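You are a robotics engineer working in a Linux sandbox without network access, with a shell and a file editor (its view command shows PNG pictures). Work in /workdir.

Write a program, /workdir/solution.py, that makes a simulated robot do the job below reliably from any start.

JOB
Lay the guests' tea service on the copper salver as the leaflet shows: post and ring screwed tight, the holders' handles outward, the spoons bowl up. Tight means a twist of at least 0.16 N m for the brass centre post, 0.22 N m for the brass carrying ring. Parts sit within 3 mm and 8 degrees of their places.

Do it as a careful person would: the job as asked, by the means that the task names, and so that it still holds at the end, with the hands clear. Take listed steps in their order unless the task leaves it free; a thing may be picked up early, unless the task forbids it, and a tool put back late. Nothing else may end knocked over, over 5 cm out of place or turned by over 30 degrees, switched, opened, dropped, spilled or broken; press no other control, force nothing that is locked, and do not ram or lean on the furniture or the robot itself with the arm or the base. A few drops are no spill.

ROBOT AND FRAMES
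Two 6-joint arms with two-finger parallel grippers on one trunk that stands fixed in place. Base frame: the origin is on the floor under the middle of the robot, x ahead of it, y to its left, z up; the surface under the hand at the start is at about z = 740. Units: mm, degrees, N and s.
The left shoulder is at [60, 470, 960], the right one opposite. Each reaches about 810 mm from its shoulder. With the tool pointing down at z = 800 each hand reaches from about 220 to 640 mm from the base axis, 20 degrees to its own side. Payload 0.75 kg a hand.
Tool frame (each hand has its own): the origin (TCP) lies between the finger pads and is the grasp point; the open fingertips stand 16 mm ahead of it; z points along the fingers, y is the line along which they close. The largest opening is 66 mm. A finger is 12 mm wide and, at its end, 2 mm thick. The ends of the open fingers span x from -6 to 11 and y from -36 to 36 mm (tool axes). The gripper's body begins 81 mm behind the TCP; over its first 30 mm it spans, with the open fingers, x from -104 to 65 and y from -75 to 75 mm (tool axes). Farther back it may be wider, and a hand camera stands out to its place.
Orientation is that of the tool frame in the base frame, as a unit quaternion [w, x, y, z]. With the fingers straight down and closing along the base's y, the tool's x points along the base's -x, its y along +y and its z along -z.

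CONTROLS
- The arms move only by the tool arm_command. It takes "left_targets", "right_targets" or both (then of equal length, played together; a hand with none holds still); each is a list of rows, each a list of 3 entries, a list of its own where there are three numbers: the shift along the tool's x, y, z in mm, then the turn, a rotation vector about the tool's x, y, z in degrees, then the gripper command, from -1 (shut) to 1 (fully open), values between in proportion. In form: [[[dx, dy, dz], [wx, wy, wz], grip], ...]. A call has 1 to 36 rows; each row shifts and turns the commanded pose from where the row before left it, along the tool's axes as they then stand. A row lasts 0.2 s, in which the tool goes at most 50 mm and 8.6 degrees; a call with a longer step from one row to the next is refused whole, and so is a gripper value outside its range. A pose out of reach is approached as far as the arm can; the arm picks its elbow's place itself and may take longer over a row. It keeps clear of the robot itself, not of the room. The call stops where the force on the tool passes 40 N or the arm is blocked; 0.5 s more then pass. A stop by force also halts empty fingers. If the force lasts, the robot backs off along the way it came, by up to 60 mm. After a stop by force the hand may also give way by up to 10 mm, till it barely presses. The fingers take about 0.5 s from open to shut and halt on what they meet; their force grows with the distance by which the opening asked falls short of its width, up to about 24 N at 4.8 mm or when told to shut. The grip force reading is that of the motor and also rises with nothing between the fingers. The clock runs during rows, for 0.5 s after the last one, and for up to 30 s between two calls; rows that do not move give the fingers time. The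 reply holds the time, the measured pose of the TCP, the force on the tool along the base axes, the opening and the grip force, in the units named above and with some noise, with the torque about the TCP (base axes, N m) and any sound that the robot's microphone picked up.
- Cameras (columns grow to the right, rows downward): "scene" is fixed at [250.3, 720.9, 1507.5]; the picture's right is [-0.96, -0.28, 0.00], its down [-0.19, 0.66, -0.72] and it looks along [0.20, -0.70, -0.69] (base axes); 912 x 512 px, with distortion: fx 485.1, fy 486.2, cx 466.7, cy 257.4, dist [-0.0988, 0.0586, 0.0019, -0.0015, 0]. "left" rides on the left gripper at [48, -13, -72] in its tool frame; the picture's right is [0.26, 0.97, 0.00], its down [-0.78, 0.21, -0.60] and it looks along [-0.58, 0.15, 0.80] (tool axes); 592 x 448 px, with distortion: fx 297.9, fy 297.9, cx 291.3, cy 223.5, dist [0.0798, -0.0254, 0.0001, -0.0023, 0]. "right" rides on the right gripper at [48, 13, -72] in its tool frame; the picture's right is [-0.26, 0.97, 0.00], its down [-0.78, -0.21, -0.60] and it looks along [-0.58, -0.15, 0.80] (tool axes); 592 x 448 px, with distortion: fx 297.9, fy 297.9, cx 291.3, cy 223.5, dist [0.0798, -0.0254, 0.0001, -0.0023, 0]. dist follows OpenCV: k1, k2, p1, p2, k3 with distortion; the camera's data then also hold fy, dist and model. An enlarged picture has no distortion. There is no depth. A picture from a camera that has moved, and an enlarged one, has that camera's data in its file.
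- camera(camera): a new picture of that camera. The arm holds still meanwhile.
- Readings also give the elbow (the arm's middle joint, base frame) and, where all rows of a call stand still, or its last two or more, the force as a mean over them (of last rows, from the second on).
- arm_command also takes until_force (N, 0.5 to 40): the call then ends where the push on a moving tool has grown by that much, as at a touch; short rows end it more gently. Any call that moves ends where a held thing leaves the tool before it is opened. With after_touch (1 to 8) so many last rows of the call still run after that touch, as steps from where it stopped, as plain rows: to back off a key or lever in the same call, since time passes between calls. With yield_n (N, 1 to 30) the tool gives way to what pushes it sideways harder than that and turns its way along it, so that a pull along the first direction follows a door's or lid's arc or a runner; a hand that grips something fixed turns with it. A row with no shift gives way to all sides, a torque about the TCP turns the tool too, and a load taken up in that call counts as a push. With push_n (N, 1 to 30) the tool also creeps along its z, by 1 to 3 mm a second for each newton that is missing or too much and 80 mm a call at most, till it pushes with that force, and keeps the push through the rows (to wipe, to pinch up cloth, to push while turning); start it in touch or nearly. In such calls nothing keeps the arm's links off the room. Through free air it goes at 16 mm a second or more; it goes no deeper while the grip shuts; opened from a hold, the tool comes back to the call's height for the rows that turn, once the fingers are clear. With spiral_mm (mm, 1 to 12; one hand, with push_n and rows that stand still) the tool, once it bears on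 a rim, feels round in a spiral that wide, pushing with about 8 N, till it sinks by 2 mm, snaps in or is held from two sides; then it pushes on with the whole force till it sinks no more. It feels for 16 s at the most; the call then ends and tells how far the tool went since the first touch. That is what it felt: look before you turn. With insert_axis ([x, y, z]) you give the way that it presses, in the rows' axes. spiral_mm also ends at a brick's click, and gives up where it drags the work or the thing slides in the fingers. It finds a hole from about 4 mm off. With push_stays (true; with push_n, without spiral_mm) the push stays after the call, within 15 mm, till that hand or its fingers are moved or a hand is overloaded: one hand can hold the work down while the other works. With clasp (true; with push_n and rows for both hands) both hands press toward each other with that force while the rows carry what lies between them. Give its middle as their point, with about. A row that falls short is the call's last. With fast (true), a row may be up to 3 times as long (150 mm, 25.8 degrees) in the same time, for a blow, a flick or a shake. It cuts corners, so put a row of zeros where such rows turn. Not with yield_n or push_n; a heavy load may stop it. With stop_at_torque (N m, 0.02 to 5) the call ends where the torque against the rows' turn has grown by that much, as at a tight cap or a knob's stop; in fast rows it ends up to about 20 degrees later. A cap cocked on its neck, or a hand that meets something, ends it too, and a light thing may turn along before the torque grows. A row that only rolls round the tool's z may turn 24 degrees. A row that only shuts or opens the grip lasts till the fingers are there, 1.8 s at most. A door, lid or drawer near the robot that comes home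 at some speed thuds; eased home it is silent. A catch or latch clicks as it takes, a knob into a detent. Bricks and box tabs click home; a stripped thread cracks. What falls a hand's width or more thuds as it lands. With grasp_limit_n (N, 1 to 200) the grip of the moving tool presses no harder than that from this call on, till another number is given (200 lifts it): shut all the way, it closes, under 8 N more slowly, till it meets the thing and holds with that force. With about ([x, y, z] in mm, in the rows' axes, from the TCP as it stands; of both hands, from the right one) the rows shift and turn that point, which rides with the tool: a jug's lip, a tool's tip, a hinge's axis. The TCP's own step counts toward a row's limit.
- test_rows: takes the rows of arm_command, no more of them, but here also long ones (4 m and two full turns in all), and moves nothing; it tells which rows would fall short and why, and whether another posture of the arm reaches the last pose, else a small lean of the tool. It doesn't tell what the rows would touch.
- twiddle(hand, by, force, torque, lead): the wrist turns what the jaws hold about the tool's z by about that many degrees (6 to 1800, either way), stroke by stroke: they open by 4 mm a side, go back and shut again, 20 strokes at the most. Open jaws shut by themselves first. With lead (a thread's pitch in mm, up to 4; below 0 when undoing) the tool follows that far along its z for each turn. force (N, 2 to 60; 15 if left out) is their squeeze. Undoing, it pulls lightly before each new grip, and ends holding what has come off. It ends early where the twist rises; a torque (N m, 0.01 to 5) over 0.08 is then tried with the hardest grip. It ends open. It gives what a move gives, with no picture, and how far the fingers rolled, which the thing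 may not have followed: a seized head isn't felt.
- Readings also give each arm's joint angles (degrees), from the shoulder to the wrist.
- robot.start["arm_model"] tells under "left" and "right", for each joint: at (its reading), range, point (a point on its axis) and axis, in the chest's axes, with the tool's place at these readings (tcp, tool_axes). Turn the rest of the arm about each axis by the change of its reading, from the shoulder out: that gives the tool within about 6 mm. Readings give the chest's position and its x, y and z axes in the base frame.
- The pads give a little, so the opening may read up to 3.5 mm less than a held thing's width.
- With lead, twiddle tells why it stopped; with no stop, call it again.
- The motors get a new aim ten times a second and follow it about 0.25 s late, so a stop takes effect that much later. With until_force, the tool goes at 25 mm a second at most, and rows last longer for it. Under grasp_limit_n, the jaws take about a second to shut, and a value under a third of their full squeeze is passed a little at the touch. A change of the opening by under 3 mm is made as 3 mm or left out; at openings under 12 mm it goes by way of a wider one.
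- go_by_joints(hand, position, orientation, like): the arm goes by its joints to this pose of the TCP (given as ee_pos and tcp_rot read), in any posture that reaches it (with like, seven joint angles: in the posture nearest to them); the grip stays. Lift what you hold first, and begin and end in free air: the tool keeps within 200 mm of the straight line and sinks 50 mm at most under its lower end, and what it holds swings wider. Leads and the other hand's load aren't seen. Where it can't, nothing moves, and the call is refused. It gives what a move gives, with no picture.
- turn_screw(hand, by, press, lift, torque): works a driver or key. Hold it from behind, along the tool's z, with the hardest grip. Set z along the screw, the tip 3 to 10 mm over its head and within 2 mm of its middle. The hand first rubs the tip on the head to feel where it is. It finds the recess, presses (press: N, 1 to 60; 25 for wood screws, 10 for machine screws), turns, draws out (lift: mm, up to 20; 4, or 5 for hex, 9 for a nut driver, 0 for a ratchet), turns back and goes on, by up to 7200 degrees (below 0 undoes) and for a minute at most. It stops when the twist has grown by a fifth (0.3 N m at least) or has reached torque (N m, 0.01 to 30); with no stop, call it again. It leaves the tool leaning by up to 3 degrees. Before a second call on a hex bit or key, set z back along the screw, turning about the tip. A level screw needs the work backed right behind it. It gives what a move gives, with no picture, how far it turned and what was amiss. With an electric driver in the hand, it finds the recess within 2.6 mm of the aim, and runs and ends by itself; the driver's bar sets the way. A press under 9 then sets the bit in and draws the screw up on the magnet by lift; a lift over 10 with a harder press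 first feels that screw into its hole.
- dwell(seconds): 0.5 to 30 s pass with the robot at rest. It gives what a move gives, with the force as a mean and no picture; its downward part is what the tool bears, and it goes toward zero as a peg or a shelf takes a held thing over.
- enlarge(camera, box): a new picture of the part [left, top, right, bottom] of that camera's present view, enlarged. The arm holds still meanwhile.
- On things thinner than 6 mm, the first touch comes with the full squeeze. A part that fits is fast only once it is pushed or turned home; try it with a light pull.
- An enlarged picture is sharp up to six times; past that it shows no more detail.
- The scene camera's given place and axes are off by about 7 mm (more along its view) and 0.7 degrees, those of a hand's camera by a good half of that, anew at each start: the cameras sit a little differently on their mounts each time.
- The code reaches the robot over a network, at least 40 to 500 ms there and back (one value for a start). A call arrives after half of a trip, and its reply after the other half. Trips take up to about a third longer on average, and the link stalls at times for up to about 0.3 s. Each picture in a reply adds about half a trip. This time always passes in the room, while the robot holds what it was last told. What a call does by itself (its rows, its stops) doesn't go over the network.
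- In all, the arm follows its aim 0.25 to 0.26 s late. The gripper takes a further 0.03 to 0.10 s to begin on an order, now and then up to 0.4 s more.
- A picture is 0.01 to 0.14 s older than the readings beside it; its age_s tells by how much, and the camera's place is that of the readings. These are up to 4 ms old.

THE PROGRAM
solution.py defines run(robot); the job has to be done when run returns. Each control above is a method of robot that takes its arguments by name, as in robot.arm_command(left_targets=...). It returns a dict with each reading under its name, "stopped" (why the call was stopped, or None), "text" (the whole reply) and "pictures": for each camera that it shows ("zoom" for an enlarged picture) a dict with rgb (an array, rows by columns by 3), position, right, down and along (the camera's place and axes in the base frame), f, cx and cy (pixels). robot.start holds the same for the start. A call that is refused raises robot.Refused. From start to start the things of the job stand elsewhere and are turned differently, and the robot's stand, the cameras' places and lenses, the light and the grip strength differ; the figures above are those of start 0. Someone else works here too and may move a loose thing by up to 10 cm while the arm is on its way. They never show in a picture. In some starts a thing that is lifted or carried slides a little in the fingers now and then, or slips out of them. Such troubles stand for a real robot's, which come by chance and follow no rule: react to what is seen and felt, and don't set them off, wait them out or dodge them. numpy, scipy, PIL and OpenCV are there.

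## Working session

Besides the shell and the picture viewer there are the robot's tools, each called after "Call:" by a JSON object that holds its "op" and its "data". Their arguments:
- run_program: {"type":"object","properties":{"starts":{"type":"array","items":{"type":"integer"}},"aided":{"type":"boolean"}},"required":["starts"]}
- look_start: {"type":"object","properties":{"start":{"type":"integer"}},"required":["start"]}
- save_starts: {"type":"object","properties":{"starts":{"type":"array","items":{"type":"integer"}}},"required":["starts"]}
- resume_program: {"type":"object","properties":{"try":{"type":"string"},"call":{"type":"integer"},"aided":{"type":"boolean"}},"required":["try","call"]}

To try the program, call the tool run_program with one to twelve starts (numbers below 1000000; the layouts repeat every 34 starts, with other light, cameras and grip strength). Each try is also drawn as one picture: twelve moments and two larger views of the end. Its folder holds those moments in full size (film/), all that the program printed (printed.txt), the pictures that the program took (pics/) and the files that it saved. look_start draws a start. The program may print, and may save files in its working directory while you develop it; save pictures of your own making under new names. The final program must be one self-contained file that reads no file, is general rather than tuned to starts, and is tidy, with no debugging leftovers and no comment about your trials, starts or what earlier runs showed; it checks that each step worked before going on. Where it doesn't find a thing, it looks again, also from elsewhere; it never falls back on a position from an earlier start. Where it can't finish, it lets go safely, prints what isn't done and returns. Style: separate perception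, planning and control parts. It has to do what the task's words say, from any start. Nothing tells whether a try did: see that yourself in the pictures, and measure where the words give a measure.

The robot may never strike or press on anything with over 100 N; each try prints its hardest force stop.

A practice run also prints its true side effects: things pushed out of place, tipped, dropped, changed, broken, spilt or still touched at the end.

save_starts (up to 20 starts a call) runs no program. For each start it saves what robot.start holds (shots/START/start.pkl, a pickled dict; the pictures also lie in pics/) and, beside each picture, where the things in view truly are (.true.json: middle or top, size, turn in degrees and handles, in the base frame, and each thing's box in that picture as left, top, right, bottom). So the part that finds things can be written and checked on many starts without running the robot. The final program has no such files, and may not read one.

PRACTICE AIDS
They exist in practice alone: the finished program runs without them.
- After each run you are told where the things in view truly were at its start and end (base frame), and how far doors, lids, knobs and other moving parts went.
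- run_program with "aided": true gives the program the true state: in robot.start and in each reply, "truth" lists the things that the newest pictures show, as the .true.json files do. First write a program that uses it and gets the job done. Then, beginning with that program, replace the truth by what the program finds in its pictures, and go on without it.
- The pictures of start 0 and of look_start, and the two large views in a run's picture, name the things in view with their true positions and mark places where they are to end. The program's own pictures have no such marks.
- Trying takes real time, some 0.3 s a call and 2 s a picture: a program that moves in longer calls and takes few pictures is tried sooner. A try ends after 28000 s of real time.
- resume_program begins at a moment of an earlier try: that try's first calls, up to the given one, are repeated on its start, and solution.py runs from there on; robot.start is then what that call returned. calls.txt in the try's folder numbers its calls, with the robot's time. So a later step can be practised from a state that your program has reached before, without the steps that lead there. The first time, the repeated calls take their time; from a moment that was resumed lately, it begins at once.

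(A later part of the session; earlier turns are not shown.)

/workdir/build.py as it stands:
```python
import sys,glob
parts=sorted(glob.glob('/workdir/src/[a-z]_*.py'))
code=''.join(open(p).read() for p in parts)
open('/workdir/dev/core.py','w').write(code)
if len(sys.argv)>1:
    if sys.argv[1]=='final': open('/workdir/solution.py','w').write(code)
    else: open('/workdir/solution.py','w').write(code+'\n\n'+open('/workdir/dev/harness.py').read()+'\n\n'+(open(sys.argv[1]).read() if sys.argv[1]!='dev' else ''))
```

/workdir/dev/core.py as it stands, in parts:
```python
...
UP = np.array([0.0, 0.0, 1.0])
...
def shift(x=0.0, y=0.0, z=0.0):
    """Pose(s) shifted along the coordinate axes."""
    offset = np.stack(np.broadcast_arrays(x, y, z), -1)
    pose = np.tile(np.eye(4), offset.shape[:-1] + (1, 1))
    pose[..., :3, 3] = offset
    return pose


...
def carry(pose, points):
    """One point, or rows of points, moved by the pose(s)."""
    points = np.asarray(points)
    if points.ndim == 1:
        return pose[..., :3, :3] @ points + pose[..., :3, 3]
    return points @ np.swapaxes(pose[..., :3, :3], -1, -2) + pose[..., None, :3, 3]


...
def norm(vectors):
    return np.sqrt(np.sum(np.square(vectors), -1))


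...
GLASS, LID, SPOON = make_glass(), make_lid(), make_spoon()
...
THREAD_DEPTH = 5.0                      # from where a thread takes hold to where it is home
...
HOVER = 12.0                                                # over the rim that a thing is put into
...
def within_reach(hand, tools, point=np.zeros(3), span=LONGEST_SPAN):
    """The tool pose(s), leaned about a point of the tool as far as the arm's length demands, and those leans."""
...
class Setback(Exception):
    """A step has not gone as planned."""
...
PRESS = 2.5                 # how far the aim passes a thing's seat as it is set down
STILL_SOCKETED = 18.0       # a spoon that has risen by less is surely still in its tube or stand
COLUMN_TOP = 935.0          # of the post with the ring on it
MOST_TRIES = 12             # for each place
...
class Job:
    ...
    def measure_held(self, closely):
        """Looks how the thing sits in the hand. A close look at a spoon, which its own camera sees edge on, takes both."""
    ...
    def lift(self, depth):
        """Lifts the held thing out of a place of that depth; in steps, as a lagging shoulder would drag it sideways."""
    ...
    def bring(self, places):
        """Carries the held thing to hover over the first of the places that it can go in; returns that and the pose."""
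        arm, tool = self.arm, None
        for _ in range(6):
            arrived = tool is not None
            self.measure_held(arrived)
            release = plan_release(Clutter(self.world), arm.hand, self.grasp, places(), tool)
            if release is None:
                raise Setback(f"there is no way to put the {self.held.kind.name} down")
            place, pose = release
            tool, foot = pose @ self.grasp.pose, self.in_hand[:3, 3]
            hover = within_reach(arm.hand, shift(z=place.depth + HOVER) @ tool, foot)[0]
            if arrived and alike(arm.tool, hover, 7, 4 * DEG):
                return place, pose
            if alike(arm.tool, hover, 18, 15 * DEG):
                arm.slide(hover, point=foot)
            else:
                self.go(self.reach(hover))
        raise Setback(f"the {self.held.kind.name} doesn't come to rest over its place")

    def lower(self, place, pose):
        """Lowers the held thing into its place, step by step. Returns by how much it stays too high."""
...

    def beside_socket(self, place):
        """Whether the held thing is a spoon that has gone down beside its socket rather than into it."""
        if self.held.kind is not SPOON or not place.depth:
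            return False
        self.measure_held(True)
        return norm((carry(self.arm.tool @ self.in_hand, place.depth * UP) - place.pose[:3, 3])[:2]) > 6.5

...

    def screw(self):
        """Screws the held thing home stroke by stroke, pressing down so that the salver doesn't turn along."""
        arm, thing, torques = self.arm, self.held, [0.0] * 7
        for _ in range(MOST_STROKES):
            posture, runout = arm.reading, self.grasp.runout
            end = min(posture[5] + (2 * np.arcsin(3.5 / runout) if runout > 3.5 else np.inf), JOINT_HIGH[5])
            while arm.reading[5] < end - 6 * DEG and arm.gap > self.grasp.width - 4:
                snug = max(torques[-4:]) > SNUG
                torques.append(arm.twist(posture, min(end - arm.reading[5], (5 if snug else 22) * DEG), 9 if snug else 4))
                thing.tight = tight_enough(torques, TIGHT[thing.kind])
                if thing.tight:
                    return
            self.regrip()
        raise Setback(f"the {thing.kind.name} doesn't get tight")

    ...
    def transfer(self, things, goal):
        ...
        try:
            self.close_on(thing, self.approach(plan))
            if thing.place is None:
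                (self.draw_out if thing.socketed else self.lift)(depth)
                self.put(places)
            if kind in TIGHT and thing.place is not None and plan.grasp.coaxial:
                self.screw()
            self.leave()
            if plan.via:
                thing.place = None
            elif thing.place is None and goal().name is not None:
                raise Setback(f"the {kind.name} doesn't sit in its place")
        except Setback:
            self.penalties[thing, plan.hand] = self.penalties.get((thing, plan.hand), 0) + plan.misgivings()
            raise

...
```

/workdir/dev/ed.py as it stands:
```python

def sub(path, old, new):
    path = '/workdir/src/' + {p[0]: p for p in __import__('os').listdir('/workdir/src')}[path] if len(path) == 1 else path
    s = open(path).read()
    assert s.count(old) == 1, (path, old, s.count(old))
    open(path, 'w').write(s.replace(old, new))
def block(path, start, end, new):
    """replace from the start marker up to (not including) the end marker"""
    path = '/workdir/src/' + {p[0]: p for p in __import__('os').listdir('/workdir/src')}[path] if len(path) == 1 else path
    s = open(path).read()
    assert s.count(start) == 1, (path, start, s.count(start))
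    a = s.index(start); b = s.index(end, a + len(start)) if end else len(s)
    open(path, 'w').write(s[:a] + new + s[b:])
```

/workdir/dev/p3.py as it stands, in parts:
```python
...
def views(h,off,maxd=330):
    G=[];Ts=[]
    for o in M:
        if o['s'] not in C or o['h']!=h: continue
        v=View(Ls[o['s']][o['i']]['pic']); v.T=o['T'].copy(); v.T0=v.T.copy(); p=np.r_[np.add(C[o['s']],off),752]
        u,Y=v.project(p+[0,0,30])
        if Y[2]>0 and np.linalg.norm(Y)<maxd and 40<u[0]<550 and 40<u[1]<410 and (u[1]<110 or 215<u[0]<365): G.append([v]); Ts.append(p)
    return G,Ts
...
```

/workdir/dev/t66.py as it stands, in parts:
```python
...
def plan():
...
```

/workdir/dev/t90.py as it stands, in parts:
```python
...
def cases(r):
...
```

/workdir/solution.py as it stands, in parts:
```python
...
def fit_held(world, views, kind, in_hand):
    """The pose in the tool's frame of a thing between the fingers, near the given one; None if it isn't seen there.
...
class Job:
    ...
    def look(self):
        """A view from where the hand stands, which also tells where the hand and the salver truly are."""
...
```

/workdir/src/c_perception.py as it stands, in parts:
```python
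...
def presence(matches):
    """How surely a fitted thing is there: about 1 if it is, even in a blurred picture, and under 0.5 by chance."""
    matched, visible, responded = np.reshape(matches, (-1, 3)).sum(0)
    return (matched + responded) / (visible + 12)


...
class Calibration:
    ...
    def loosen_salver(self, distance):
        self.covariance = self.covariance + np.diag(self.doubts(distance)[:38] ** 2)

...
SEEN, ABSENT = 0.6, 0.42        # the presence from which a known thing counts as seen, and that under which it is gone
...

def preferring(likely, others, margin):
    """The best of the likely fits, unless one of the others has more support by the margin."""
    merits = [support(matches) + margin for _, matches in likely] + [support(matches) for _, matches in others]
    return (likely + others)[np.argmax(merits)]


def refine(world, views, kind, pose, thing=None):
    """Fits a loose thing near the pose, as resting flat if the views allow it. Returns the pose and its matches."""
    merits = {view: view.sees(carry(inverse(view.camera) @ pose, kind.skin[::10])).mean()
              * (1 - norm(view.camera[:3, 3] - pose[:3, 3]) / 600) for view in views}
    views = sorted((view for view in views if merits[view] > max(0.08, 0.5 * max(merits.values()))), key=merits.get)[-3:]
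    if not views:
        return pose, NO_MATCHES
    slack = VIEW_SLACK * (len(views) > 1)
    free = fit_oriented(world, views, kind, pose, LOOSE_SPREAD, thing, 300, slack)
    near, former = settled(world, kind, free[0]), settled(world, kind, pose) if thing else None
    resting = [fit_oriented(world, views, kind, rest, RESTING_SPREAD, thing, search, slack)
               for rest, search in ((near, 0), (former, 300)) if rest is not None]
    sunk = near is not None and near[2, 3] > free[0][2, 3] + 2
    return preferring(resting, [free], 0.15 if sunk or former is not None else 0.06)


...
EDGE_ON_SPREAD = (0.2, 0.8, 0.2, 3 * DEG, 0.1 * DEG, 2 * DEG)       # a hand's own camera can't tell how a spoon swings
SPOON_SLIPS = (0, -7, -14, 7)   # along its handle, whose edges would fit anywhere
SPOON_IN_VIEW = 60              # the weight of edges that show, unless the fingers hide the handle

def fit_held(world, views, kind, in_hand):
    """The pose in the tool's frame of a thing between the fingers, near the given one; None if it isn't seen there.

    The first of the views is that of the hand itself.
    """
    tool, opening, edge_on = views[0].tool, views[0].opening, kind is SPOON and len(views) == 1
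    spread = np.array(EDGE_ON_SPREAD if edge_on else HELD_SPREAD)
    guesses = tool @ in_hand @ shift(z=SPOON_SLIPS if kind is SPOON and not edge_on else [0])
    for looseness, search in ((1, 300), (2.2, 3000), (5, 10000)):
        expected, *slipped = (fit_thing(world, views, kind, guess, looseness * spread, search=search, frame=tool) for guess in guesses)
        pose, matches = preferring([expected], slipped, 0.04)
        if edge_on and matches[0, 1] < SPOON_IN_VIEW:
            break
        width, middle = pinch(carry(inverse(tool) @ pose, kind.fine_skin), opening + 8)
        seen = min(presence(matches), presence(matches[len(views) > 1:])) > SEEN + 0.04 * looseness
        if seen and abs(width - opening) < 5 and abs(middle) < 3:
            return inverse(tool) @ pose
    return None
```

```bash
cd /workdir/dev && cat > _e.py <<'EOF'
from ed import *
block('c', 'def preferring(', 'def refine(', '''def preferring(likely, others, margin, merit=support):
    """The best of the likely fits, unless the matches of one of the others have more merit by the margin."""
    merits = [merit(matches) + margin for _, matches in likely] + [merit(matches) for _, matches in others]
    return (likely + others)[np.argmax(merits)]


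''')
sub('c', '''SPOON_SLIPS = (0, -7, -14, 7)   # along its handle, whose edges would fit anywhere
''', '''SPOON_SLIPS = (0, -8, -16)      # along its handle, whose edges would fit anywhere
''')
sub('c', '''        pose, matches = preferring([expected], slipped, 0.04)
''', '''        pose, matches = preferring([expected], slipped, 0.04, from_aside)
''')
sub('c', '''presence(matches[len(views) > 1:])) > SEEN''', '''from_aside(matches)) > SEEN''')
sub('c', '''    tool, opening, edge_on = views[0].tool, views[0].opening, kind is SPOON and len(views) == 1
''', '''    def from_aside(matches):
        return presence(matches[len(views) > 1:])

    tool, opening, edge_on = views[0].tool, views[0].opening, kind is SPOON and len(views) == 1
''')
sub('f', '''STILL_SOCKETED = 18.0       # a spoon that has risen by less is surely still in its tube or stand
''', '''STILL_SOCKETED = 18.0       # a spoon that is less far from the bottom of its tube or stand is safely in it
SPOON_SLIP = 10.0           # how far a spoon may slide out of the fingers unseen
''')
sub('f', '''            hover = within_reach(arm.hand, shift(z=place.depth + HOVER) @ tool, foot)[0]
''', '''            height = place.depth + HOVER + SPOON_SLIP * (self.held.kind is SPOON)
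            hover = within_reach(arm.hand, shift(z=height) @ tool, foot)[0]
''')
block('f', '    def beside_socket(', '    def screw(', '''    def has_gone_in(self, place, height):
        """Whether the held thing may be let go at that height over its seat. A spoon mustn't be beside its socket."""
        if self.held.kind is not SPOON or not place.depth:
            return height < 3 + THREAD_DEPTH * (place.skew_cost > 0)
        if height > STILL_SOCKETED:
            return False
        self.measure_held(True)
        return norm((carry(self.arm.tool @ self.in_hand, place.depth * UP) - place.pose[:3, 3])[:2]) < 6.5

    def put(self, places):
        """Sets the held thing into the first of the places that it can go in, feeling about if it catches on the rim."""
        for nudge in ((0, 0), (0, 0), (1.3, 0), (0, 1.3), (-1.3, 0), (0, -1.3)):
            place, pose = self.bring(places)
            height = self.lower(place, shift(*nudge) @ pose)
            self.world.calibration.loosen_salver(1.5 * (place.name is not None))
            if self.has_gone_in(place, height):
                self.held.place = place.name
                return
            self.lift(place.depth - height + SPOON_SLIP * (self.held.kind is SPOON))
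        raise Setback(f"the {self.held.kind.name} doesn't go in")

''')
sub('f', '''            if plan.via:
                thing.place = None
''', '''            if plan.via and thing.place != goal().name:
                thing.place = None
''')
EOF
python3 _e.py && cd .. && grep -n "beside_socket" -r src dev/harness.py; sed -n 1,200p dev/harness.py
```

```text
dev/harness.py:83:    wrap_fn(Job, 'beside_socket', lambda r, job, p: job.held.kind is SPOON and log('  LOWER beside', r, (carry(job.arm.tool @ job.in_hand, p.depth * UP) - p.pose[:3, 3])[:2]))
# ---------------------------------------------------------------- dev harness
import sys, pickle, time, io, traceback, os
np.set_printoptions(suppress=True, linewidth=220, precision=2)
class _P(pickle.Pickler):
    def persistent_id(s, o):
        if isinstance(o, Kind): return 'kind:' + o.name
        if isinstance(o, Tap): return 'robot'
class _U(pickle.Unpickler):
    def persistent_load(s, i): return s.robot if i == 'robot' else {k.name: k for k in KINDS}[i[5:]]
    def find_class(s, m, n): return globals()[n] if n in ('Job','World','Arm','Thing','Calibration','View','Grasp','Place','Transfer') else super().find_class(m, n)
def dump(o, f):
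    for c in (Job, World, Arm, Thing, Calibration, View, Grasp, Place, Transfer):
        c.__module__ = 'devmod'; setattr(sys.modules.setdefault('devmod', type(sys)('devmod')), c.__name__, c)
    with open(f, 'wb') as h: _P(h).dump(o)
def load(f, robot=None):
    u = _U(open(f, 'rb')); u.robot = robot; return u.load()
class Tap:
    def __init__(s, robot): s.robot, s.start, s.Refused, s.n, s.last, s.t, s.verbose = robot, robot.start, robot.Refused, 0, robot.start, 0, False
    def __getattr__(s, name):
        def call(**k):
            s.n += 1
            r = getattr(s.robot, name)(**k)
            if 'time_s' in r: s.last, s.t = r, r['time_s']
            if r.get('pictures'): s.pic = list(r['pictures'].values())[0]
            if r.get('stopped') or 'sound' in r or 'heard' in r.get('text', '') or s.verbose: log('  !', name, r.get('stopped'), [l for l in r['text'].split('\n') if not l.startswith(('left', 'right', 'chest', 'time'))])
            return r
        return call
TAP = None
def log(*a): print(f'[{TAP.n} {TAP.t:.0f}s {time.process_time():.0f}c]' if TAP else '', *a, flush=True)
def pstr(p): return f'{p[:3,3].round(1)} t{tilt_of(p)/DEG:.1f} y{yaw_of(p)/DEG:.0f}'
def sstr(p): return to_step(p) / [1, 1, 1, DEG, DEG, DEG]
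def wrap_fn(owner, name, after=None, before=None):
    f = getattr(owner, name) if owner else globals()[name]
    def g(*a, **k):
        if before: before(*a, **k)
        r = f(*a, **k)
        if after: after(r, *a, **k)
        return r
    setattr(owner, name, g) if owner else globals().__setitem__(name, g)
def overlay(view, rgb, items, k=1.5):
    im = cv2.resize(np.ascontiguousarray(rgb[..., ::-1]), None, fx=k, fy=k, interpolation=cv2.INTER_CUBIC); b = inverse(view.camera)
    for shape, pose, col in items:
        s = view.visible_edges(shape, b @ pose, [(a, b @ c) for a, c, _ in items if c is not pose], 6 / k)
        for p in view.project(carry(b @ pose, s[:, :3])): cv2.circle(im, tuple((((p + .5) * k - .5) * 16).astype(int).tolist()), 11, col, -1, cv2.LINE_AA, 4)
    return im
def world_items(w): return [(SALVER, w.calibration.salver(), (255, 0, 255)), (MAT, w.calibration.mat(), (255, 0, 255))] + [(t.kind.shape, t.pose, (0, 255, 0)) for t in w.things]
def checkpoint(job, extra=None):
    v, job.world.views = job.world.views, []
    dump((job, extra), f'state_{TAP.n}.pkl'); job.world.views = v; log('checkpoint', TAP.n)
def trace():
    def pic(v, arm):
        v.call = TAP.n; cv2.imwrite(f'look_{TAP.n}.png', TAP.pic['rgb'][..., ::-1])
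    wrap_fn(Arm, 'picture', pic)
    def loc(r, w, v, held=None):
        log(' locate', v.hand, r, 'mat', w.calibration.state[32:] / [1, 1, DEG, 1, 1, DEG], 'trim', sstr(inverse(tool_pose(v.hand, v.joints + w.calibration.joint_errors(v.hand, v.joints))) @ v.tool), 'tool', v.tool[:3, 3].round())
    def loc0(w, v, held=None):
        dump((w.calibration, w.things, held, v.hand, v.joints, v.opening, v.focal, v.centre, v.beside), f'look_{v.call}.pkl')
    wrap_fn(World, 'locate', loc, loc0)
    wrap_fn(None, 'refine', lambda r, w, vs, kind, pose, *a, **k: log('  refine', kind.name, pstr(r[0]), 'moved', (r[0][:3, 3] - pose[:3, 3]).round(1), 'sup', round(support(r[1]), 2), 'pre', round(presence(r[1]), 2), r[1][:, 1].round()))
    last = {}
    wrap_fn(None, 'fit_thing', lambda r, *a, **k: last.update(m=r[1], p=r[0]))
    wrap_fn(None, 'fit_held', lambda r, w, v, kind, ih: log('  held', kind.name, *(('change', sstr(r @ inverse(ih)).round(1), 'foot', r[:3, 3].round(1), 'dfoot', (r - ih)[:3, 3].round(1), pstr(v[0].tool @ r)) if r is not None else ('NOT SEEN',)), 'sup', round(support(last['m']), 2), 'pre', round(presence(last['m']), 2), last['m'][:, 1].round(), 'gap', v[0].opening))
    wrap_fn(None, 'fit_seated', lambda r, w, vs, kind, pose, *a, **k: log('  seated', kind.name, pstr(r[0]), 'moved', (r[0][:3, 3] - pose[:3, 3]).round(1), 'sup', round(support(r[1]), 2), 'pre', round(presence(r[1]), 2), r[1][:, 1].round()))
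    wrap_fn(None, 'vanished', lambda r, *a: r and log('  VANISHED', [(t.kind.name, pstr(t.pose)) for t in r]))
    wrap_fn(None, 'recognise', lambda r, w, lo, hi, le, a: log('RECOGNISE', lo, hi, le, a, len(w.views), 'views; missing', [k.name for k in w.missing()], *([f'\n    T {t.kind.name} {t.middle.round()} t{tilt_of(t.pose)/DEG:.0f} {t.place}' for t in w.things if not hasattr(t, 'told') and not setattr(t, 'told', 1)])))
    def po(r, w, t, *a):
        l = min(inverse(w.calibration.salver() @ LAYOUT[t.kind]) @ t.pose, key=lambda p: norm(p[:3, 3])); h = t.kind.height / 2 * UP
        log('PLACE', t.kind.name, r, 'off', (carry(l, h) - h).round(1), f'tilt {tilt_of(l)/DEG:.1f} yaw {yaw_of(l)/DEG:.0f}')
    wrap_fn(World, 'place_of', po)
    wrap_fn(Job, 'fill', None, lambda job, kind, name: (checkpoint(job), log('FILL', kind.name, name)))
    wrap_fn(Setback, '__init__', lambda r, s, m: log('SETBACK', m))
    def sl(r, arm, tool, speed=STEADY, point=TCP, *a, **k):
        log('   slide', speed, 'err', carry(arm.tool, point) - carry(tool, point), sstr(inverse(tool) @ arm.tool)[3:], 'F', arm.readings['wrist_force'])
    wrap_fn(Arm, 'slide', sl)
    n0 = [0]
    wrap_fn(Arm, 'settle', lambda r, arm, tool, point=TCP, *a, **k: log('   settle', TAP.n - n0[0], 'err', carry(arm.tool, point) - carry(tool, point)), lambda *a, **k: n0.__setitem__(0, TAP.n))
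    wrap_fn(Arm, 'dip', lambda r, arm, tool, point, b: log('   dip err', carry(arm.tool, point) - carry(tool, point), 'F', arm.readings['wrist_force']))
    wrap_fn(Arm, 'twist', lambda r, arm, ax, ang, p: log('   twist', round(ang / DEG), p, r, 'roll', round(arm.reading[5] / DEG), arm.tool[:3, 3], 'F', arm.readings['wrist_force'], arm.gap))
    wrap_fn(Job, 'close_on', lambda r, job, t, tool: t.kind in TIGHT and log('  runout', job.grasp.runout.round(1), job.grasp.pose[:3, 3]))
    wrap_fn(Job, 'inspect', None, lambda job, *a: (checkpoint(job), log('FILL inspect')))
    wrap_fn(None, 'plan_pull', lambda r, w: log('plan pull', r and (r[0], r[1][:3, 3], r[2])))
    wrap_fn(None, 'plan_watch', lambda r, w, c, h, j, p, a: log('plan watch', len(r) and (tool_pose(h, r[0]) @ CAMERA_MOUNT[h])[:3, 3] - p[:3, 3], a))
    wrap_fn(Job, 'beside_socket', lambda r, job, p: job.held.kind is SPOON and log('  LOWER beside', r, (carry(job.arm.tool @ job.in_hand, p.depth * UP) - p.pose[:3, 3])[:2]))
    wrap_fn(Job, 'draw_out', lambda r, job, d: log('  DRAWN'))
    wrap_fn(Job, 'lower', lambda r, *a: log('  LOWER short', round(r, 1)))
    wrap_fn(Arm, 'set_opening', lambda r, arm, o, *a, **k: log('   grip', o, 'gap', arm.gap, arm.readings['grasp_force']))
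    wrap_fn(None, 'plan_transfer', lambda r, *a: log('plan', r and (r.thing.kind.name, pstr(r.thing.pose), r.hand, round(r.cost, 1), r.via and r.via.pose[:3, 3])))
    wrap_fn(None, 'plan_grip', lambda r, w, p, *a: log(' grip', r and (r[0], 'w', grasps_of(p.thing.kind)[r[0]].width, r[1][:3, 3], r[1][:3, 2])))
    wrap_fn(None, 'plan_release', lambda r, c, h, g, *a: log(' release', r and (r[0].name, pstr(r[1]), (r[1] @ g.pose)[:3, 2])))
def trace_follow():
    st={}
    def b(arm,way,*a,**k): st['q']=arm.joints; st['r']=arm.reading; st['t']=TAP.t
    def a(r,arm,way,speed,*a,**k):
        g=np.atleast_2d(way)[-1]; log('      f',round(speed),'want',(g-st['q'])/DEG,'err',(arm.joints-g)/DEG)
    wrap_fn(Arm,'follow',a,b)
true_run = run
def resume(robot, path):
    job, _ = load(path, robot); job.uncalibrated = []
    job.lay(); job.finish(); log('DUE', [(k.name, n) for k, n in job.due()])
def main(robot): true_run(robot)
def run(robot):
    global TAP
    sys.stdout = open('out.txt', 'w'); TAP = Tap(robot); trace()
    try: main(TAP)
    except Exception: traceback.print_exc(file=sys.stdout)
    log('end')
```

```bash
cd /workdir && grep -n "SETBACK\|FILL\|lower\|beside" runs/039_start68/out.txt | tail -70 | cut -c1-220
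```

```text
81:[57 147s 29c] FILL post 0
117:[86 196s 32c] FILL post 0
237:[198 341s 36c] FILL dish 0
278:[232 397s 39c] FILL ring 0
311:[263 458s 55c] FILL ring 0
347:[294 506s 58c] FILL ring 0
498:[460 722s 67c] FILL holder 0
529:[494 783s 76c] SETBACK the holder doesn't sit in its place
533:[494 783s 76c] FILL holder 0
565:[519 828s 82c] SETBACK the holder doesn't sit in its place
569:[519 828s 82c] FILL holder 0
604:[550 879s 88c] FILL holder 3
641:[576 931s 96c] FILL holder 1
674:[605 984s 102c] FILL holder 2
706:[634 1037s 108c] FILL inspect
722:[652 1083s 127c] FILL glass 0
756:[680 1153s 133c] FILL glass 3
767:[687 1167s 136c] SETBACK the glass isn't where it was
782:[695 1185s 138c] FILL glass 3
817:[719 1228s 143c] FILL glass 1
851:[752 1287s 151c] FILL glass 2
885:[777 1334s 157c] FILL lid 0
918:[809 1398s 163c] FILL lid 3
951:[840 1446s 168c] FILL lid 1
983:[864 1486s 172c] FILL lid 1
1016:[891 1540s 178c] FILL lid 2
1049:[920 1592s 186c] FILL spoon 0
1164:[1050 1904s 243c]   LOWER beside False [0.66 0.04]
1174:[1056 1913s 246c] FILL spoon 0
1234:[1118 2072s 266c]   LOWER beside False [0.37 0.56]
1244:[1124 2079s 268c] FILL spoon 1
1371:[1274 2411s 315c] SETBACK the right arm was stopped: stopped in row 3 (right hand): the held thing left the tool; the commanded pose is now the measured one
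1389:[1287 2448s 324c] FILL spoon 1
1392:[1287 2448s 324c] SETBACK there is no way to move the spoon
1396:[1287 2448s 324c] FILL spoon 1
1399:[1287 2448s 324c] SETBACK there is no way to move the spoon
1403:[1287 2448s 324c] FILL spoon 1
1406:[1287 2448s 324c] SETBACK there is no way to move the spoon
1410:[1287 2448s 324c] FILL spoon 1
1413:[1287 2448s 325c] SETBACK there is no way to move the spoon
1417:[1287 2448s 325c] FILL spoon 1
1420:[1287 2448s 325c] SETBACK there is no way to move the spoon
1424:[1287 2448s 325c] FILL spoon 1
1427:[1287 2448s 325c] SETBACK there is no way to move the spoon
1431:[1287 2448s 325c] FILL spoon 1
1434:[1287 2448s 325c] SETBACK there is no way to move the spoon
1438:[1287 2448s 325c] FILL spoon 1
1441:[1287 2448s 325c] SETBACK there is no way to move the spoon
1445:[1287 2448s 325c] FILL spoon 1
1448:[1287 2448s 325c] SETBACK there is no way to move the spoon
1452:[1287 2448s 325c] FILL spoon 1
1455:[1287 2448s 325c] SETBACK there is no way to move the spoon
1459:[1287 2448s 325c] FILL spoon 1
1462:[1287 2448s 326c] SETBACK there is no way to move the spoon
```

```bash
cd /workdir && sed -i "s/wrap_fn(Job, 'beside_socket', lambda r, job, p: job.held.kind is SPOON and log('  LOWER beside', r,/wrap_fn(Job, 'has_gone_in', lambda r, job, p, h: job.held.kind is SPOON and log('  LOWER gone in', r,/" dev/harness.py && python3 build.py && python3 build.py dev && python3 -m pyflakes solution.py 2>/dev/null | head; cd dev && cat > t92.py <<'EOF'
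from t90 import *
import time
for r in sys.argv[1:]:
    for own,ws in cases(r):
        w,v,held=look(r,own); vs=[v]+[look(r,n)[1] for n in ws]; t=time.process_time()
        ih=fit_held(w,vs,SPOON,held[1])
        print(r[-2:],'%4d'%own,'gap',v.opening,'before %.0f'%norm(held[1][:3,3]),'after',ih is not None and round(norm(ih[:3,3])),'%.1fs'%(time.process_time()-t),flush=True)
EOF
python3 t92.py 039_start68 039_start67 039_start66
```

```text
68  950 gap 3.8 before 97 after 112 1.0s
68  956 gap 3.8 before 100 after 113 1.0s
68  985 gap 3.8 before 100 after 99 1.0s
68  993 gap 3.8 before 99 after 115 0.6s
68 1016 gap 2.6 before 99 after 114 0.8s
68 1025 gap 1.9 before 112 after 114 0.8s
68 1034 gap 1.9 before 114 after 115 1.0s
68 1050 gap 1.9 before 115 after 114 0.9s
68 1086 gap 3.8 before 96 after 95 0.9s
68 1094 gap 3.8 before 98 after 105 0.9s
68 1100 gap 3.8 before 97 after 96 0.9s
68 1118 gap 3.8 before 97 after 97 0.9s
68 1157 gap 2.9 before 96 after 97 1.0s
68 1166 gap 2.9 before 98 after 113 1.0s
68 1185 gap 2.6 before 101 after 112 1.0s
68 1213 gap 2.6 before 103 after 103 0.9s
68 1235 gap 2.6 before 103 after 116 1.0s
68 1264 gap 2.2 before 103 after 116 0.9s
68 1270 gap 2.2 before 104 after 119 0.9s
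67  851 gap 3.7 before 97 after 98 1.0s
67  859 gap 3.7 before 98 after 98 1.0s
67  872 gap 3.7 before 98 after 99 0.9s
67  905 gap 3.7 before 96 after 96 0.9s
67  917 gap 3.7 before 96 after 96 0.9s
67  949 gap 3.7 before 92 after 92 0.9s
67  964 gap 3.7 before 92 after 93 0.8s
67  998 gap 3.7 before 93 after 95 0.8s
67 1004 gap 3.7 before 94 after 94 0.8s
67 1019 gap 3.7 before 94 after 93 0.8s
66  937 gap 3.9 before 99 after 101 1.0s
66  948 gap 3.9 before 101 after 101 1.0s
66  984 gap 3.9 before 103 after 103 1.0s
66  993 gap 3.9 before 103 after 104 1.0s
66  999 gap 3.9 before 104 after 104 1.0s
66 1010 gap 3.9 before 104 after 105 0.9s
66 1044 gap 3.9 before 97 after 99 0.9s
66 1058 gap 3.9 before 97 after 98 1.0s
66 1090 gap 3.9 before 97 after 98 0.9s
```

Call:
{"op": "run_program", "data": {"starts": [69,70,71,72,73,74]}}

```text
start 69: the program ran to its end; ended at 1649 s after 914 calls; force stops 0; side effects: none; picture: runs/040_start69/film.png
truly, at the start (base frame, mm): copper service salver middle [485.0, 120.0, 774.0], turned -90.0 degrees; copper sugar dish middle [327.0, -95.0, 767.0], turned -4.0 degrees; copper glass holder middle [332.0, 309.0, 774.0], turned 138.0 degrees; blue-rimmed tea glass middle [365.0, 533.0, 783.0], turned 26.0 degrees; copper glass lid middle [346.0, -213.0, 770.0], turned 20.0 degrees; guest spoon middle [627.0, -15.0, 804.0], turned -90.0 degrees; copper glass holder middle [452.0, 327.0, 774.0], turned 90.0 degrees; blue-rimmed tea glass middle [452.0, 435.0, 795.0], turned -90.0 degrees; copper glass lid middle [448.0, -162.0, 770.0], turned 23.0 degrees; guest spoon middle [627.0, -57.0, 804.0], turned -90.0 degrees; copper glass holder middle [538.0, 327.0, 774.0], turned 90.0 degrees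; blue-rimmed tea glass middle [538.0, 435.0, 795.0], turned -90.0 degrees; copper glass lid middle [619.0, -289.0, 758.0], turned 89.0 degrees; guest spoon middle [627.0, -99.0, 804.0], turned -90.0 degrees; copper glass holder middle [624.0, 327.0, 774.0], turned 90.0 degrees; copper glass lid middle [502.0, -288.0, 758.0], turned 136.0 degrees
truly, at the end (base frame, mm): copper service salver middle [460.0, 139.0, 774.0], turned -87.0 degrees; copper sugar dish middle [460.0, 139.0, 861.0], turned -63.0 degrees; copper glass holder middle [551.0, 145.0, 778.0], turned 3.0 degrees; blue-rimmed tea glass middle [539.0, 144.0, 811.0], turned -121.0 degrees; copper glass lid middle [539.0, 143.0, 866.0], turned -14.0 degrees; guest spoon middle [627.0, -15.0, 804.0], turned -90.0 degrees; copper glass holder middle [465.0, 48.0, 778.0], turned -85.0 degrees; blue-rimmed tea glass middle [465.0, 59.0, 811.0], turned 27.0 degrees; copper glass lid middle [454.0, 218.0, 866.0], turned -53.0 degrees; guest spoon middle [394.0, 70.0, 808.0], turned -102.0 degrees; copper glass holder middle [454.0, 231.0, 778.0], turned 92.0 degrees; blue-rimmed tea glass middle [455.0, 219.0, 811.0], turned 29.0 degrees; copper glass lid middle [380.0, 134.0, 866.0], turned 160.0 degrees; guest spoon middle [627.0, -99.0, 804.0], turned -90.0 degrees; copper glass holder middle [368.0, 135.0, 778.0], turned -179.0 degrees; blue-rimmed tea glass middle [380.0, 134.0, 811.0], turned -163.0 degrees

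start 70: the program ran to its end; ended at 1994 s after 994 calls; force stops 0; side effects: none; picture: runs/040_start70/film.png
truly, at the start (base frame, mm): copper service salver middle [385.0, 120.0, 774.0], turned -90.0 degrees; copper sugar dish middle [253.0, -77.0, 769.0], turned -4.0 degrees; copper glass holder middle [266.0, 327.0, 774.0], turned 90.0 degrees; blue-rimmed tea glass middle [226.0, 560.0, 765.0], turned -168.0 degrees; copper glass lid middle [246.0, -224.0, 770.0], turned -69.0 degrees; guest spoon middle [527.0, -15.0, 804.0], turned -90.0 degrees; copper glass holder middle [352.0, 327.0, 774.0], turned 90.0 degrees; blue-rimmed tea glass middle [352.0, 435.0, 795.0], turned -90.0 degrees; copper glass lid middle [356.0, -266.0, 761.0], turned 2.0 degrees; guest spoon middle [527.0, -57.0, 804.0], turned -90.0 degrees; copper glass holder middle [438.0, 327.0, 774.0], turned 90.0 degrees; blue-rimmed tea glass middle [438.0, 435.0, 795.0], turned -90.0 degrees; copper glass lid middle [347.0, -193.0, 770.0], turned -88.0 degrees; guest spoon middle [527.0, -99.0, 804.0], turned -90.0 degrees; copper glass holder middle [524.0, 327.0, 774.0], turned 90.0 degrees; blue-rimmed tea glass middle [524.0, 435.0, 795.0], turned -90.0 degrees
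truly, at the end (base frame, mm): copper service salver middle [387.0, 118.0, 774.0], turned -90.0 degrees; copper sugar dish middle [387.0, 117.0, 861.0], turned -170.0 degrees; copper glass holder middle [388.0, 209.0, 778.0], turned 88.0 degrees; blue-rimmed tea glass middle [389.0, 196.0, 811.0], turned -70.0 degrees; copper glass lid middle [468.0, 117.0, 866.0], turned -129.0 degrees; guest spoon middle [452.0, 185.0, 808.0], turned -119.0 degrees; copper glass holder middle [480.0, 117.0, 778.0], turned -1.0 degrees; blue-rimmed tea glass middle [468.0, 117.0, 811.0], turned 19.0 degrees; copper glass lid middle [388.0, 197.0, 866.0], turned 106.0 degrees; guest spoon middle [321.0, 184.0, 808.0], turned -13.0 degrees; copper glass holder middle [296.0, 118.0, 778.0], turned -180.0 degrees; blue-rimmed tea glass middle [388.0, 37.0, 811.0], turned 151.0 degrees; copper glass lid middle [307.0, 119.0, 866.0], turned 54.0 degrees; guest spoon middle [451.0, 51.0, 808.0], turned -75.0 degrees; copper glass holder middle [388.0, 26.0, 778.0], turned -90.0 degrees; blue-rimmed tea glass middle [308.0, 118.0, 811.0], turned 21.0 degrees

start 71: the program ran to its end; ended at 2108 s after 1162 calls; force stops 0; side effects: none; picture: runs/040_start71/film.png
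truly, at the start (base frame, mm): copper service salver middle [485.0, 220.0, 774.0], turned -90.0 degrees; copper sugar dish middle [339.0, 22.0, 769.0], turned 74.0 degrees; copper glass holder middle [366.0, 427.0, 774.0], turned 90.0 degrees; blue-rimmed tea glass middle [332.0, 669.0, 765.0], turned 11.0 degrees; copper glass lid middle [380.0, -106.0, 770.0], turned 12.0 degrees; guest spoon middle [627.0, 85.0, 804.0], turned -90.0 degrees; copper glass holder middle [452.0, 427.0, 774.0], turned 90.0 degrees; blue-rimmed tea glass middle [452.0, 535.0, 795.0], turned -90.0 degrees; copper glass lid middle [493.0, -181.0, 758.0], turned -81.0 degrees; guest spoon middle [627.0, 43.0, 804.0], turned -90.0 degrees; copper glass holder middle [538.0, 427.0, 774.0], turned 90.0 degrees; blue-rimmed tea glass middle [538.0, 535.0, 795.0], turned -90.0 degrees; copper glass lid middle [538.0, -98.0, 770.0], turned -90.0 degrees; guest spoon middle [627.0, 1.0, 804.0], turned -90.0 degrees; copper glass holder middle [624.0, 427.0, 774.0], turned 90.0 degrees; blue-rimmed tea glass middle [624.0, 535.0, 795.0], turned -90.0 degrees
truly, at the end (base frame, mm): copper service salver middle [497.0, 214.0, 774.0], turned -91.0 degrees; copper sugar dish middle [498.0, 214.0, 861.0], turned -33.0 degrees; copper glass holder middle [589.0, 212.0, 778.0], turned -1.0 degrees; blue-rimmed tea glass middle [416.0, 214.0, 811.0], turned -12.0 degrees; copper glass lid middle [578.0, 213.0, 866.0], turned -55.0 degrees; guest spoon middle [562.0, 146.0, 808.0], turned 35.0 degrees; copper glass holder middle [497.0, 306.0, 778.0], turned 89.0 degrees; blue-rimmed tea glass middle [495.0, 135.0, 811.0], turned -120.0 degrees; copper glass lid middle [498.0, 294.0, 866.0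], turned 173.0 degrees; guest spoon middle [434.0, 281.0, 808.0], turned -87.0 degrees; copper glass holder middle [495.0, 122.0, 778.0], turned -91.0 degrees; blue-rimmed tea glass middle [578.0, 213.0, 811.0], turned 82.0 degrees; copper glass lid middle [496.0, 136.0, 866.0], turned -126.0 degrees; guest spoon middle [567.0, 279.0, 808.0], turned -97.0 degrees; copper glass holder middle [406.0, 214.0, 778.0], turned -179.0 degrees; blue-rimmed tea glass middle [498.0, 294.0, 811.0], turned 120.0 degrees

start 72: the program ran to its end; ended at 2448 s after 1199 calls; force stops 0; side effects: none; picture: runs/040_start72/film.png
truly, at the start (base frame, mm): copper service salver middle [485.0, 220.0, 774.0], turned -90.0 degrees; copper sugar dish middle [372.0, 26.0, 769.0], turned -19.0 degrees; copper glass holder middle [349.0, 413.0, 774.0], turned 58.0 degrees; blue-rimmed tea glass middle [367.0, 672.0, 765.0], turned 167.0 degrees; copper glass lid middle [318.0, -96.0, 765.0], turned 98.0 degrees; guest spoon middle [627.0, 85.0, 804.0], turned -90.0 degrees; copper glass holder middle [452.0, 427.0, 774.0], turned 90.0 degrees; blue-rimmed tea glass middle [452.0, 535.0, 795.0], turned -90.0 degrees; copper glass lid middle [444.0, -178.0, 758.0], turned -177.0 degrees; guest spoon middle [627.0, 43.0, 804.0], turned -90.0 degrees; copper glass holder middle [538.0, 427.0, 774.0], turned 90.0 degrees; blue-rimmed tea glass middle [538.0, 535.0, 795.0], turned -90.0 degrees; copper glass lid middle [538.0, -98.0, 770.0], turned -90.0 degrees; guest spoon middle [627.0, 1.0, 804.0], turned -90.0 degrees; copper glass holder middle [624.0, 427.0, 774.0], turned 90.0 degrees; blue-rimmed tea glass middle [681.0, 645.0, 765.0], turned -22.0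 degrees
truly, at the end (base frame, mm): copper service salver middle [494.0, 216.0, 774.0], turned -91.0 degrees; copper sugar dish middle [494.0, 216.0, 861.0], turned -140.0 degrees; copper glass holder middle [585.0, 215.0, 778.0], turned -2.0 degrees; blue-rimmed tea glass middle [495.0, 295.0, 811.0], turned -105.0 degrees; copper glass lid middle [574.0, 215.0, 866.0], turned 140.0 degrees; guest spoon middle [429.0, 149.0, 808.0], turned 66.0 degrees; copper glass holder middle [493.0, 125.0, 778.0], turned -92.0 degrees; blue-rimmed tea glass middle [574.0, 215.0, 811.0], turned 96.0 degrees; copper glass lid middle [495.0, 296.0, 866.0], turned 35.0 degrees; guest spoon middle [431.0, 283.0, 808.0], turned -80.0 degrees; copper glass holder middle [402.0, 217.0, 778.0], turned 179.0 degrees; blue-rimmed tea glass middle [494.0, 136.0, 811.0], turned -164.0 degrees; copper glass lid middle [494.0, 136.0, 866.0], turned -158.0 degrees; guest spoon middle [560.0, 282.0, 808.0], turned -110.0 degrees; copper glass holder middle [494.0, 307.0, 778.0], turned 89.0 degrees; blue-rimmed tea glass middle [414.0, 216.0, 811.0], turned -173.0 degrees

start 73: the program ran to its end; ended at 1826 s after 1015 calls; force stops 0; side effects: none; picture: runs/040_start73/film.png
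truly, at the start (base frame, mm): copper service salver middle [385.0, 70.0, 774.0], turned -90.0 degrees; copper sugar dish middle [283.0, -135.0, 769.0], turned -90.0 degrees; copper glass holder middle [266.0, 277.0, 774.0], turned 90.0 degrees; blue-rimmed tea glass middle [229.0, 515.0, 765.0], turned -153.0 degrees; copper glass lid middle [266.0, -248.0, 770.0], turned -90.0 degrees; guest spoon middle [527.0, -65.0, 804.0], turned -90.0 degrees; copper glass holder middle [352.0, 277.0, 774.0], turned 90.0 degrees; blue-rimmed tea glass middle [352.0, 385.0, 795.0], turned -90.0 degrees; copper glass lid middle [352.0, -248.0, 770.0], turned -90.0 degrees; guest spoon middle [527.0, -107.0, 804.0], turned -90.0 degrees; copper glass holder middle [438.0, 277.0, 774.0], turned 90.0 degrees; blue-rimmed tea glass middle [438.0, 385.0, 795.0], turned -90.0 degrees; copper glass lid middle [438.0, -248.0, 770.0], turned -90.0 degrees; guest spoon middle [527.0, -149.0, 804.0], turned -90.0 degrees; copper glass holder middle [524.0, 277.0, 774.0], turned 90.0 degrees; blue-rimmed tea glass middle [524.0, 385.0, 795.0], turned -90.0 degrees
truly, at the end (base frame, mm): copper service salver middle [388.0, 72.0, 774.0], turned -90.0 degrees; copper sugar dish middle [388.0, 72.0, 861.0], turned 77.0 degrees; copper glass holder middle [388.0, -19.0, 778.0], turned -90.0 degrees; blue-rimmed tea glass middle [390.0, 152.0, 811.0], turned -40.0 degrees; copper glass lid middle [388.0, -7.0, 866.0], turned 37.0 degrees; guest spoon middle [452.0, 139.0, 808.0], turned -105.0 degrees; copper glass holder middle [389.0, 164.0, 778.0], turned 89.0 degrees; blue-rimmed tea glass middle [388.0, -8.0, 811.0], turned -14.0 degrees; copper glass lid middle [309.0, 72.0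, 866.0], turned -22.0 degrees; guest spoon middle [324.0, 137.0, 808.0], turned -137.0 degrees; copper glass holder middle [479.0, 72.0, 778.0], turned -1.0 degrees; blue-rimmed tea glass middle [468.0, 71.0, 811.0], turned -127.0 degrees; copper glass lid middle [468.0, 72.0, 866.0], turned -119.0 degrees; guest spoon middle [319.0, 6.0, 808.0], turned -95.0 degrees; copper glass holder middle [296.0, 73.0, 778.0], turned 180.0 degrees; blue-rimmed tea glass middle [308.0, 72.0, 811.0], turned -179.0 degrees

start 74: the program ran to its end; ended at 2384 s after 1354 calls; force stops 0; side effects: none; picture: runs/040_start74/film.png
truly, at the start (base frame, mm): copper service salver middle [485.0, 120.0, 774.0], turned -90.0 degrees; copper sugar dish middle [383.0, -85.0, 769.0], turned -90.0 degrees; copper glass holder middle [366.0, 327.0, 774.0], turned 90.0 degrees; blue-rimmed tea glass middle [360.0, 426.0, 795.0], turned -143.0 degrees; guest spoon middle [627.0, -15.0, 804.0], turned -90.0 degrees; copper glass holder middle [452.0, 327.0, 774.0], turned 90.0 degrees; blue-rimmed tea glass middle [452.0, 435.0, 795.0], turned -90.0 degrees; copper glass lid middle [430.0, -253.0, 766.0], turned 65.0 degrees; guest spoon middle [627.0, -57.0, 804.0], turned -90.0 degrees; copper glass holder middle [538.0, 327.0, 774.0], turned 90.0 degrees; blue-rimmed tea glass middle [538.0, 435.0, 795.0], turned -90.0 degrees; copper glass lid middle [590.0, -271.0, 758.0], turned 89.0 degrees; guest spoon middle [627.0, -99.0, 804.0], turned -90.0 degrees; copper glass holder middle [624.0, 327.0, 774.0], turned 90.0 degrees; blue-rimmed tea glass middle [624.0, 435.0, 795.0], turned -90.0 degrees; copper glass lid middle [624.0, -198.0, 770.0], turned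 -90.0 degrees
truly, at the end (base frame, mm): copper service salver middle [486.0, 119.0, 774.0], turned -91.0 degrees; copper sugar dish middle [485.0, 119.0, 861.0], turned 166.0 degrees; copper glass holder middle [484.0, 28.0, 778.0], turned -88.0 degrees; blue-rimmed tea glass middle [566.0, 117.0, 811.0], turned 30.0 degrees; copper glass lid middle [483.0, 40.0, 866.0], turned -68.0 degrees; guest spoon middle [557.0, 183.0, 808.0], turned -104.0 degrees; copper glass holder middle [488.0, 211.0, 778.0], turned 89.0 degrees; blue-rimmed tea glass middle [484.0, 40.0, 811.0], turned 178.0 degrees; copper glass lid middle [488.0, 199.0, 866.0], turned 170.0 degrees; guest spoon middle [424.0, 186.0, 808.0], turned 80.0 degrees; copper glass holder middle [394.0, 121.0, 778.0], turned 179.0 degrees; blue-rimmed tea glass middle [488.0, 199.0, 811.0], turned -29.0 degrees; copper glass lid middle [566.0, 117.0, 866.0], turned -144.0 degrees; guest spoon middle [550.0, 52.0, 808.0], turned -123.0 degrees; copper glass holder middle [577.0, 117.0, 778.0], turned -1.0 degrees; blue-rimmed tea glass middle [405.0, 121.0, 811.0], turned 0.0 degrees
```

```bash
cd /workdir && for s in 69 70 71 72 73 74; do echo "== $s"; grep -E "SETBACK|Not done|laid|Traceback|  ! " runs/040_start$s/out.txt | cut -c1-200 | uniq -f3 -c | head -20; done
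```

```text
== 69
      1 [459 721s 63c] SETBACK the holder doesn't sit in its place
      1 [463 739s 76c] SETBACK there is no grip on the holder
      2 [479 780s 79c] SETBACK the holder isn't where it was
     14 [914 1648s 200c] SETBACK the left arm finds no free way
      1 Not done: 4 x spoon
== 70
      1 [429 766s 61c] SETBACK the holder isn't where it was
      1 [616 1162s 98c] SETBACK the glass doesn't sit in its place
      1 The service is laid.
== 71
      1 [516 806s 79c] SETBACK the holder doesn't sit in its place
      1 [833 1381s 138c] SETBACK the lid isn't where it was
      1 [864 1444s 144c]   ! arm_command stopped in row 6 (left hand): the held thing left the tool; the commanded pose is now the measured one ['stopped in row 6 (left hand): the held thing left the tool; th
      1 [864 1444s 144c] SETBACK the left arm was stopped: stopped in row 6 (left hand): the held thing left the tool; the commanded pose is now the measured one
      1 [920 1555s 154c] SETBACK the fingers didn't close on the spoon
      1 The service is laid.
== 72
      1 [452 757s 111c] SETBACK the holder isn't where it was
     15 [1199 2442s 489c] SETBACK the right arm finds no free way
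      1 The service is laid.
== 73
      1 [468 740s 70c] SETBACK the holder isn't where it was
      1 [638 1056s 105c] SETBACK the glass doesn't sit in its place
      1 [758 1266s 131c] SETBACK the lid doesn't sit in its place
      1 [850 1452s 152c]   ! arm_command stopped in row 3 (right hand): the held thing left the tool; the commanded pose is now the measured one ['stopped in row 3 (right hand): the held thing left the tool; 
      1 [850 1452s 152c] SETBACK the right arm was stopped: stopped in row 3 (right hand): the held thing left the tool; the commanded pose is now the measured one
      1 The service is laid.
== 74
      1 [464 662s 54c] SETBACK the holder doesn't sit in its place
      1 [534 776s 67c]   ! arm_command stopped in row 5 (left hand): the held thing left the tool; the commanded pose is now the measured one ['stopped in row 5 (left hand): the held thing left the tool; the 
      1 [534 776s 67c] SETBACK the left arm was stopped: stopped in row 5 (left hand): the held thing left the tool; the commanded pose is now the measured one
      1 [644 976s 95c] SETBACK the glass doesn't sit in its place
      1 [842 1292s 120c] SETBACK the lid doesn't sit in its place
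      1 [931 1431s 144c] SETBACK the salver isn't where it was
      1 The service is laid.
```

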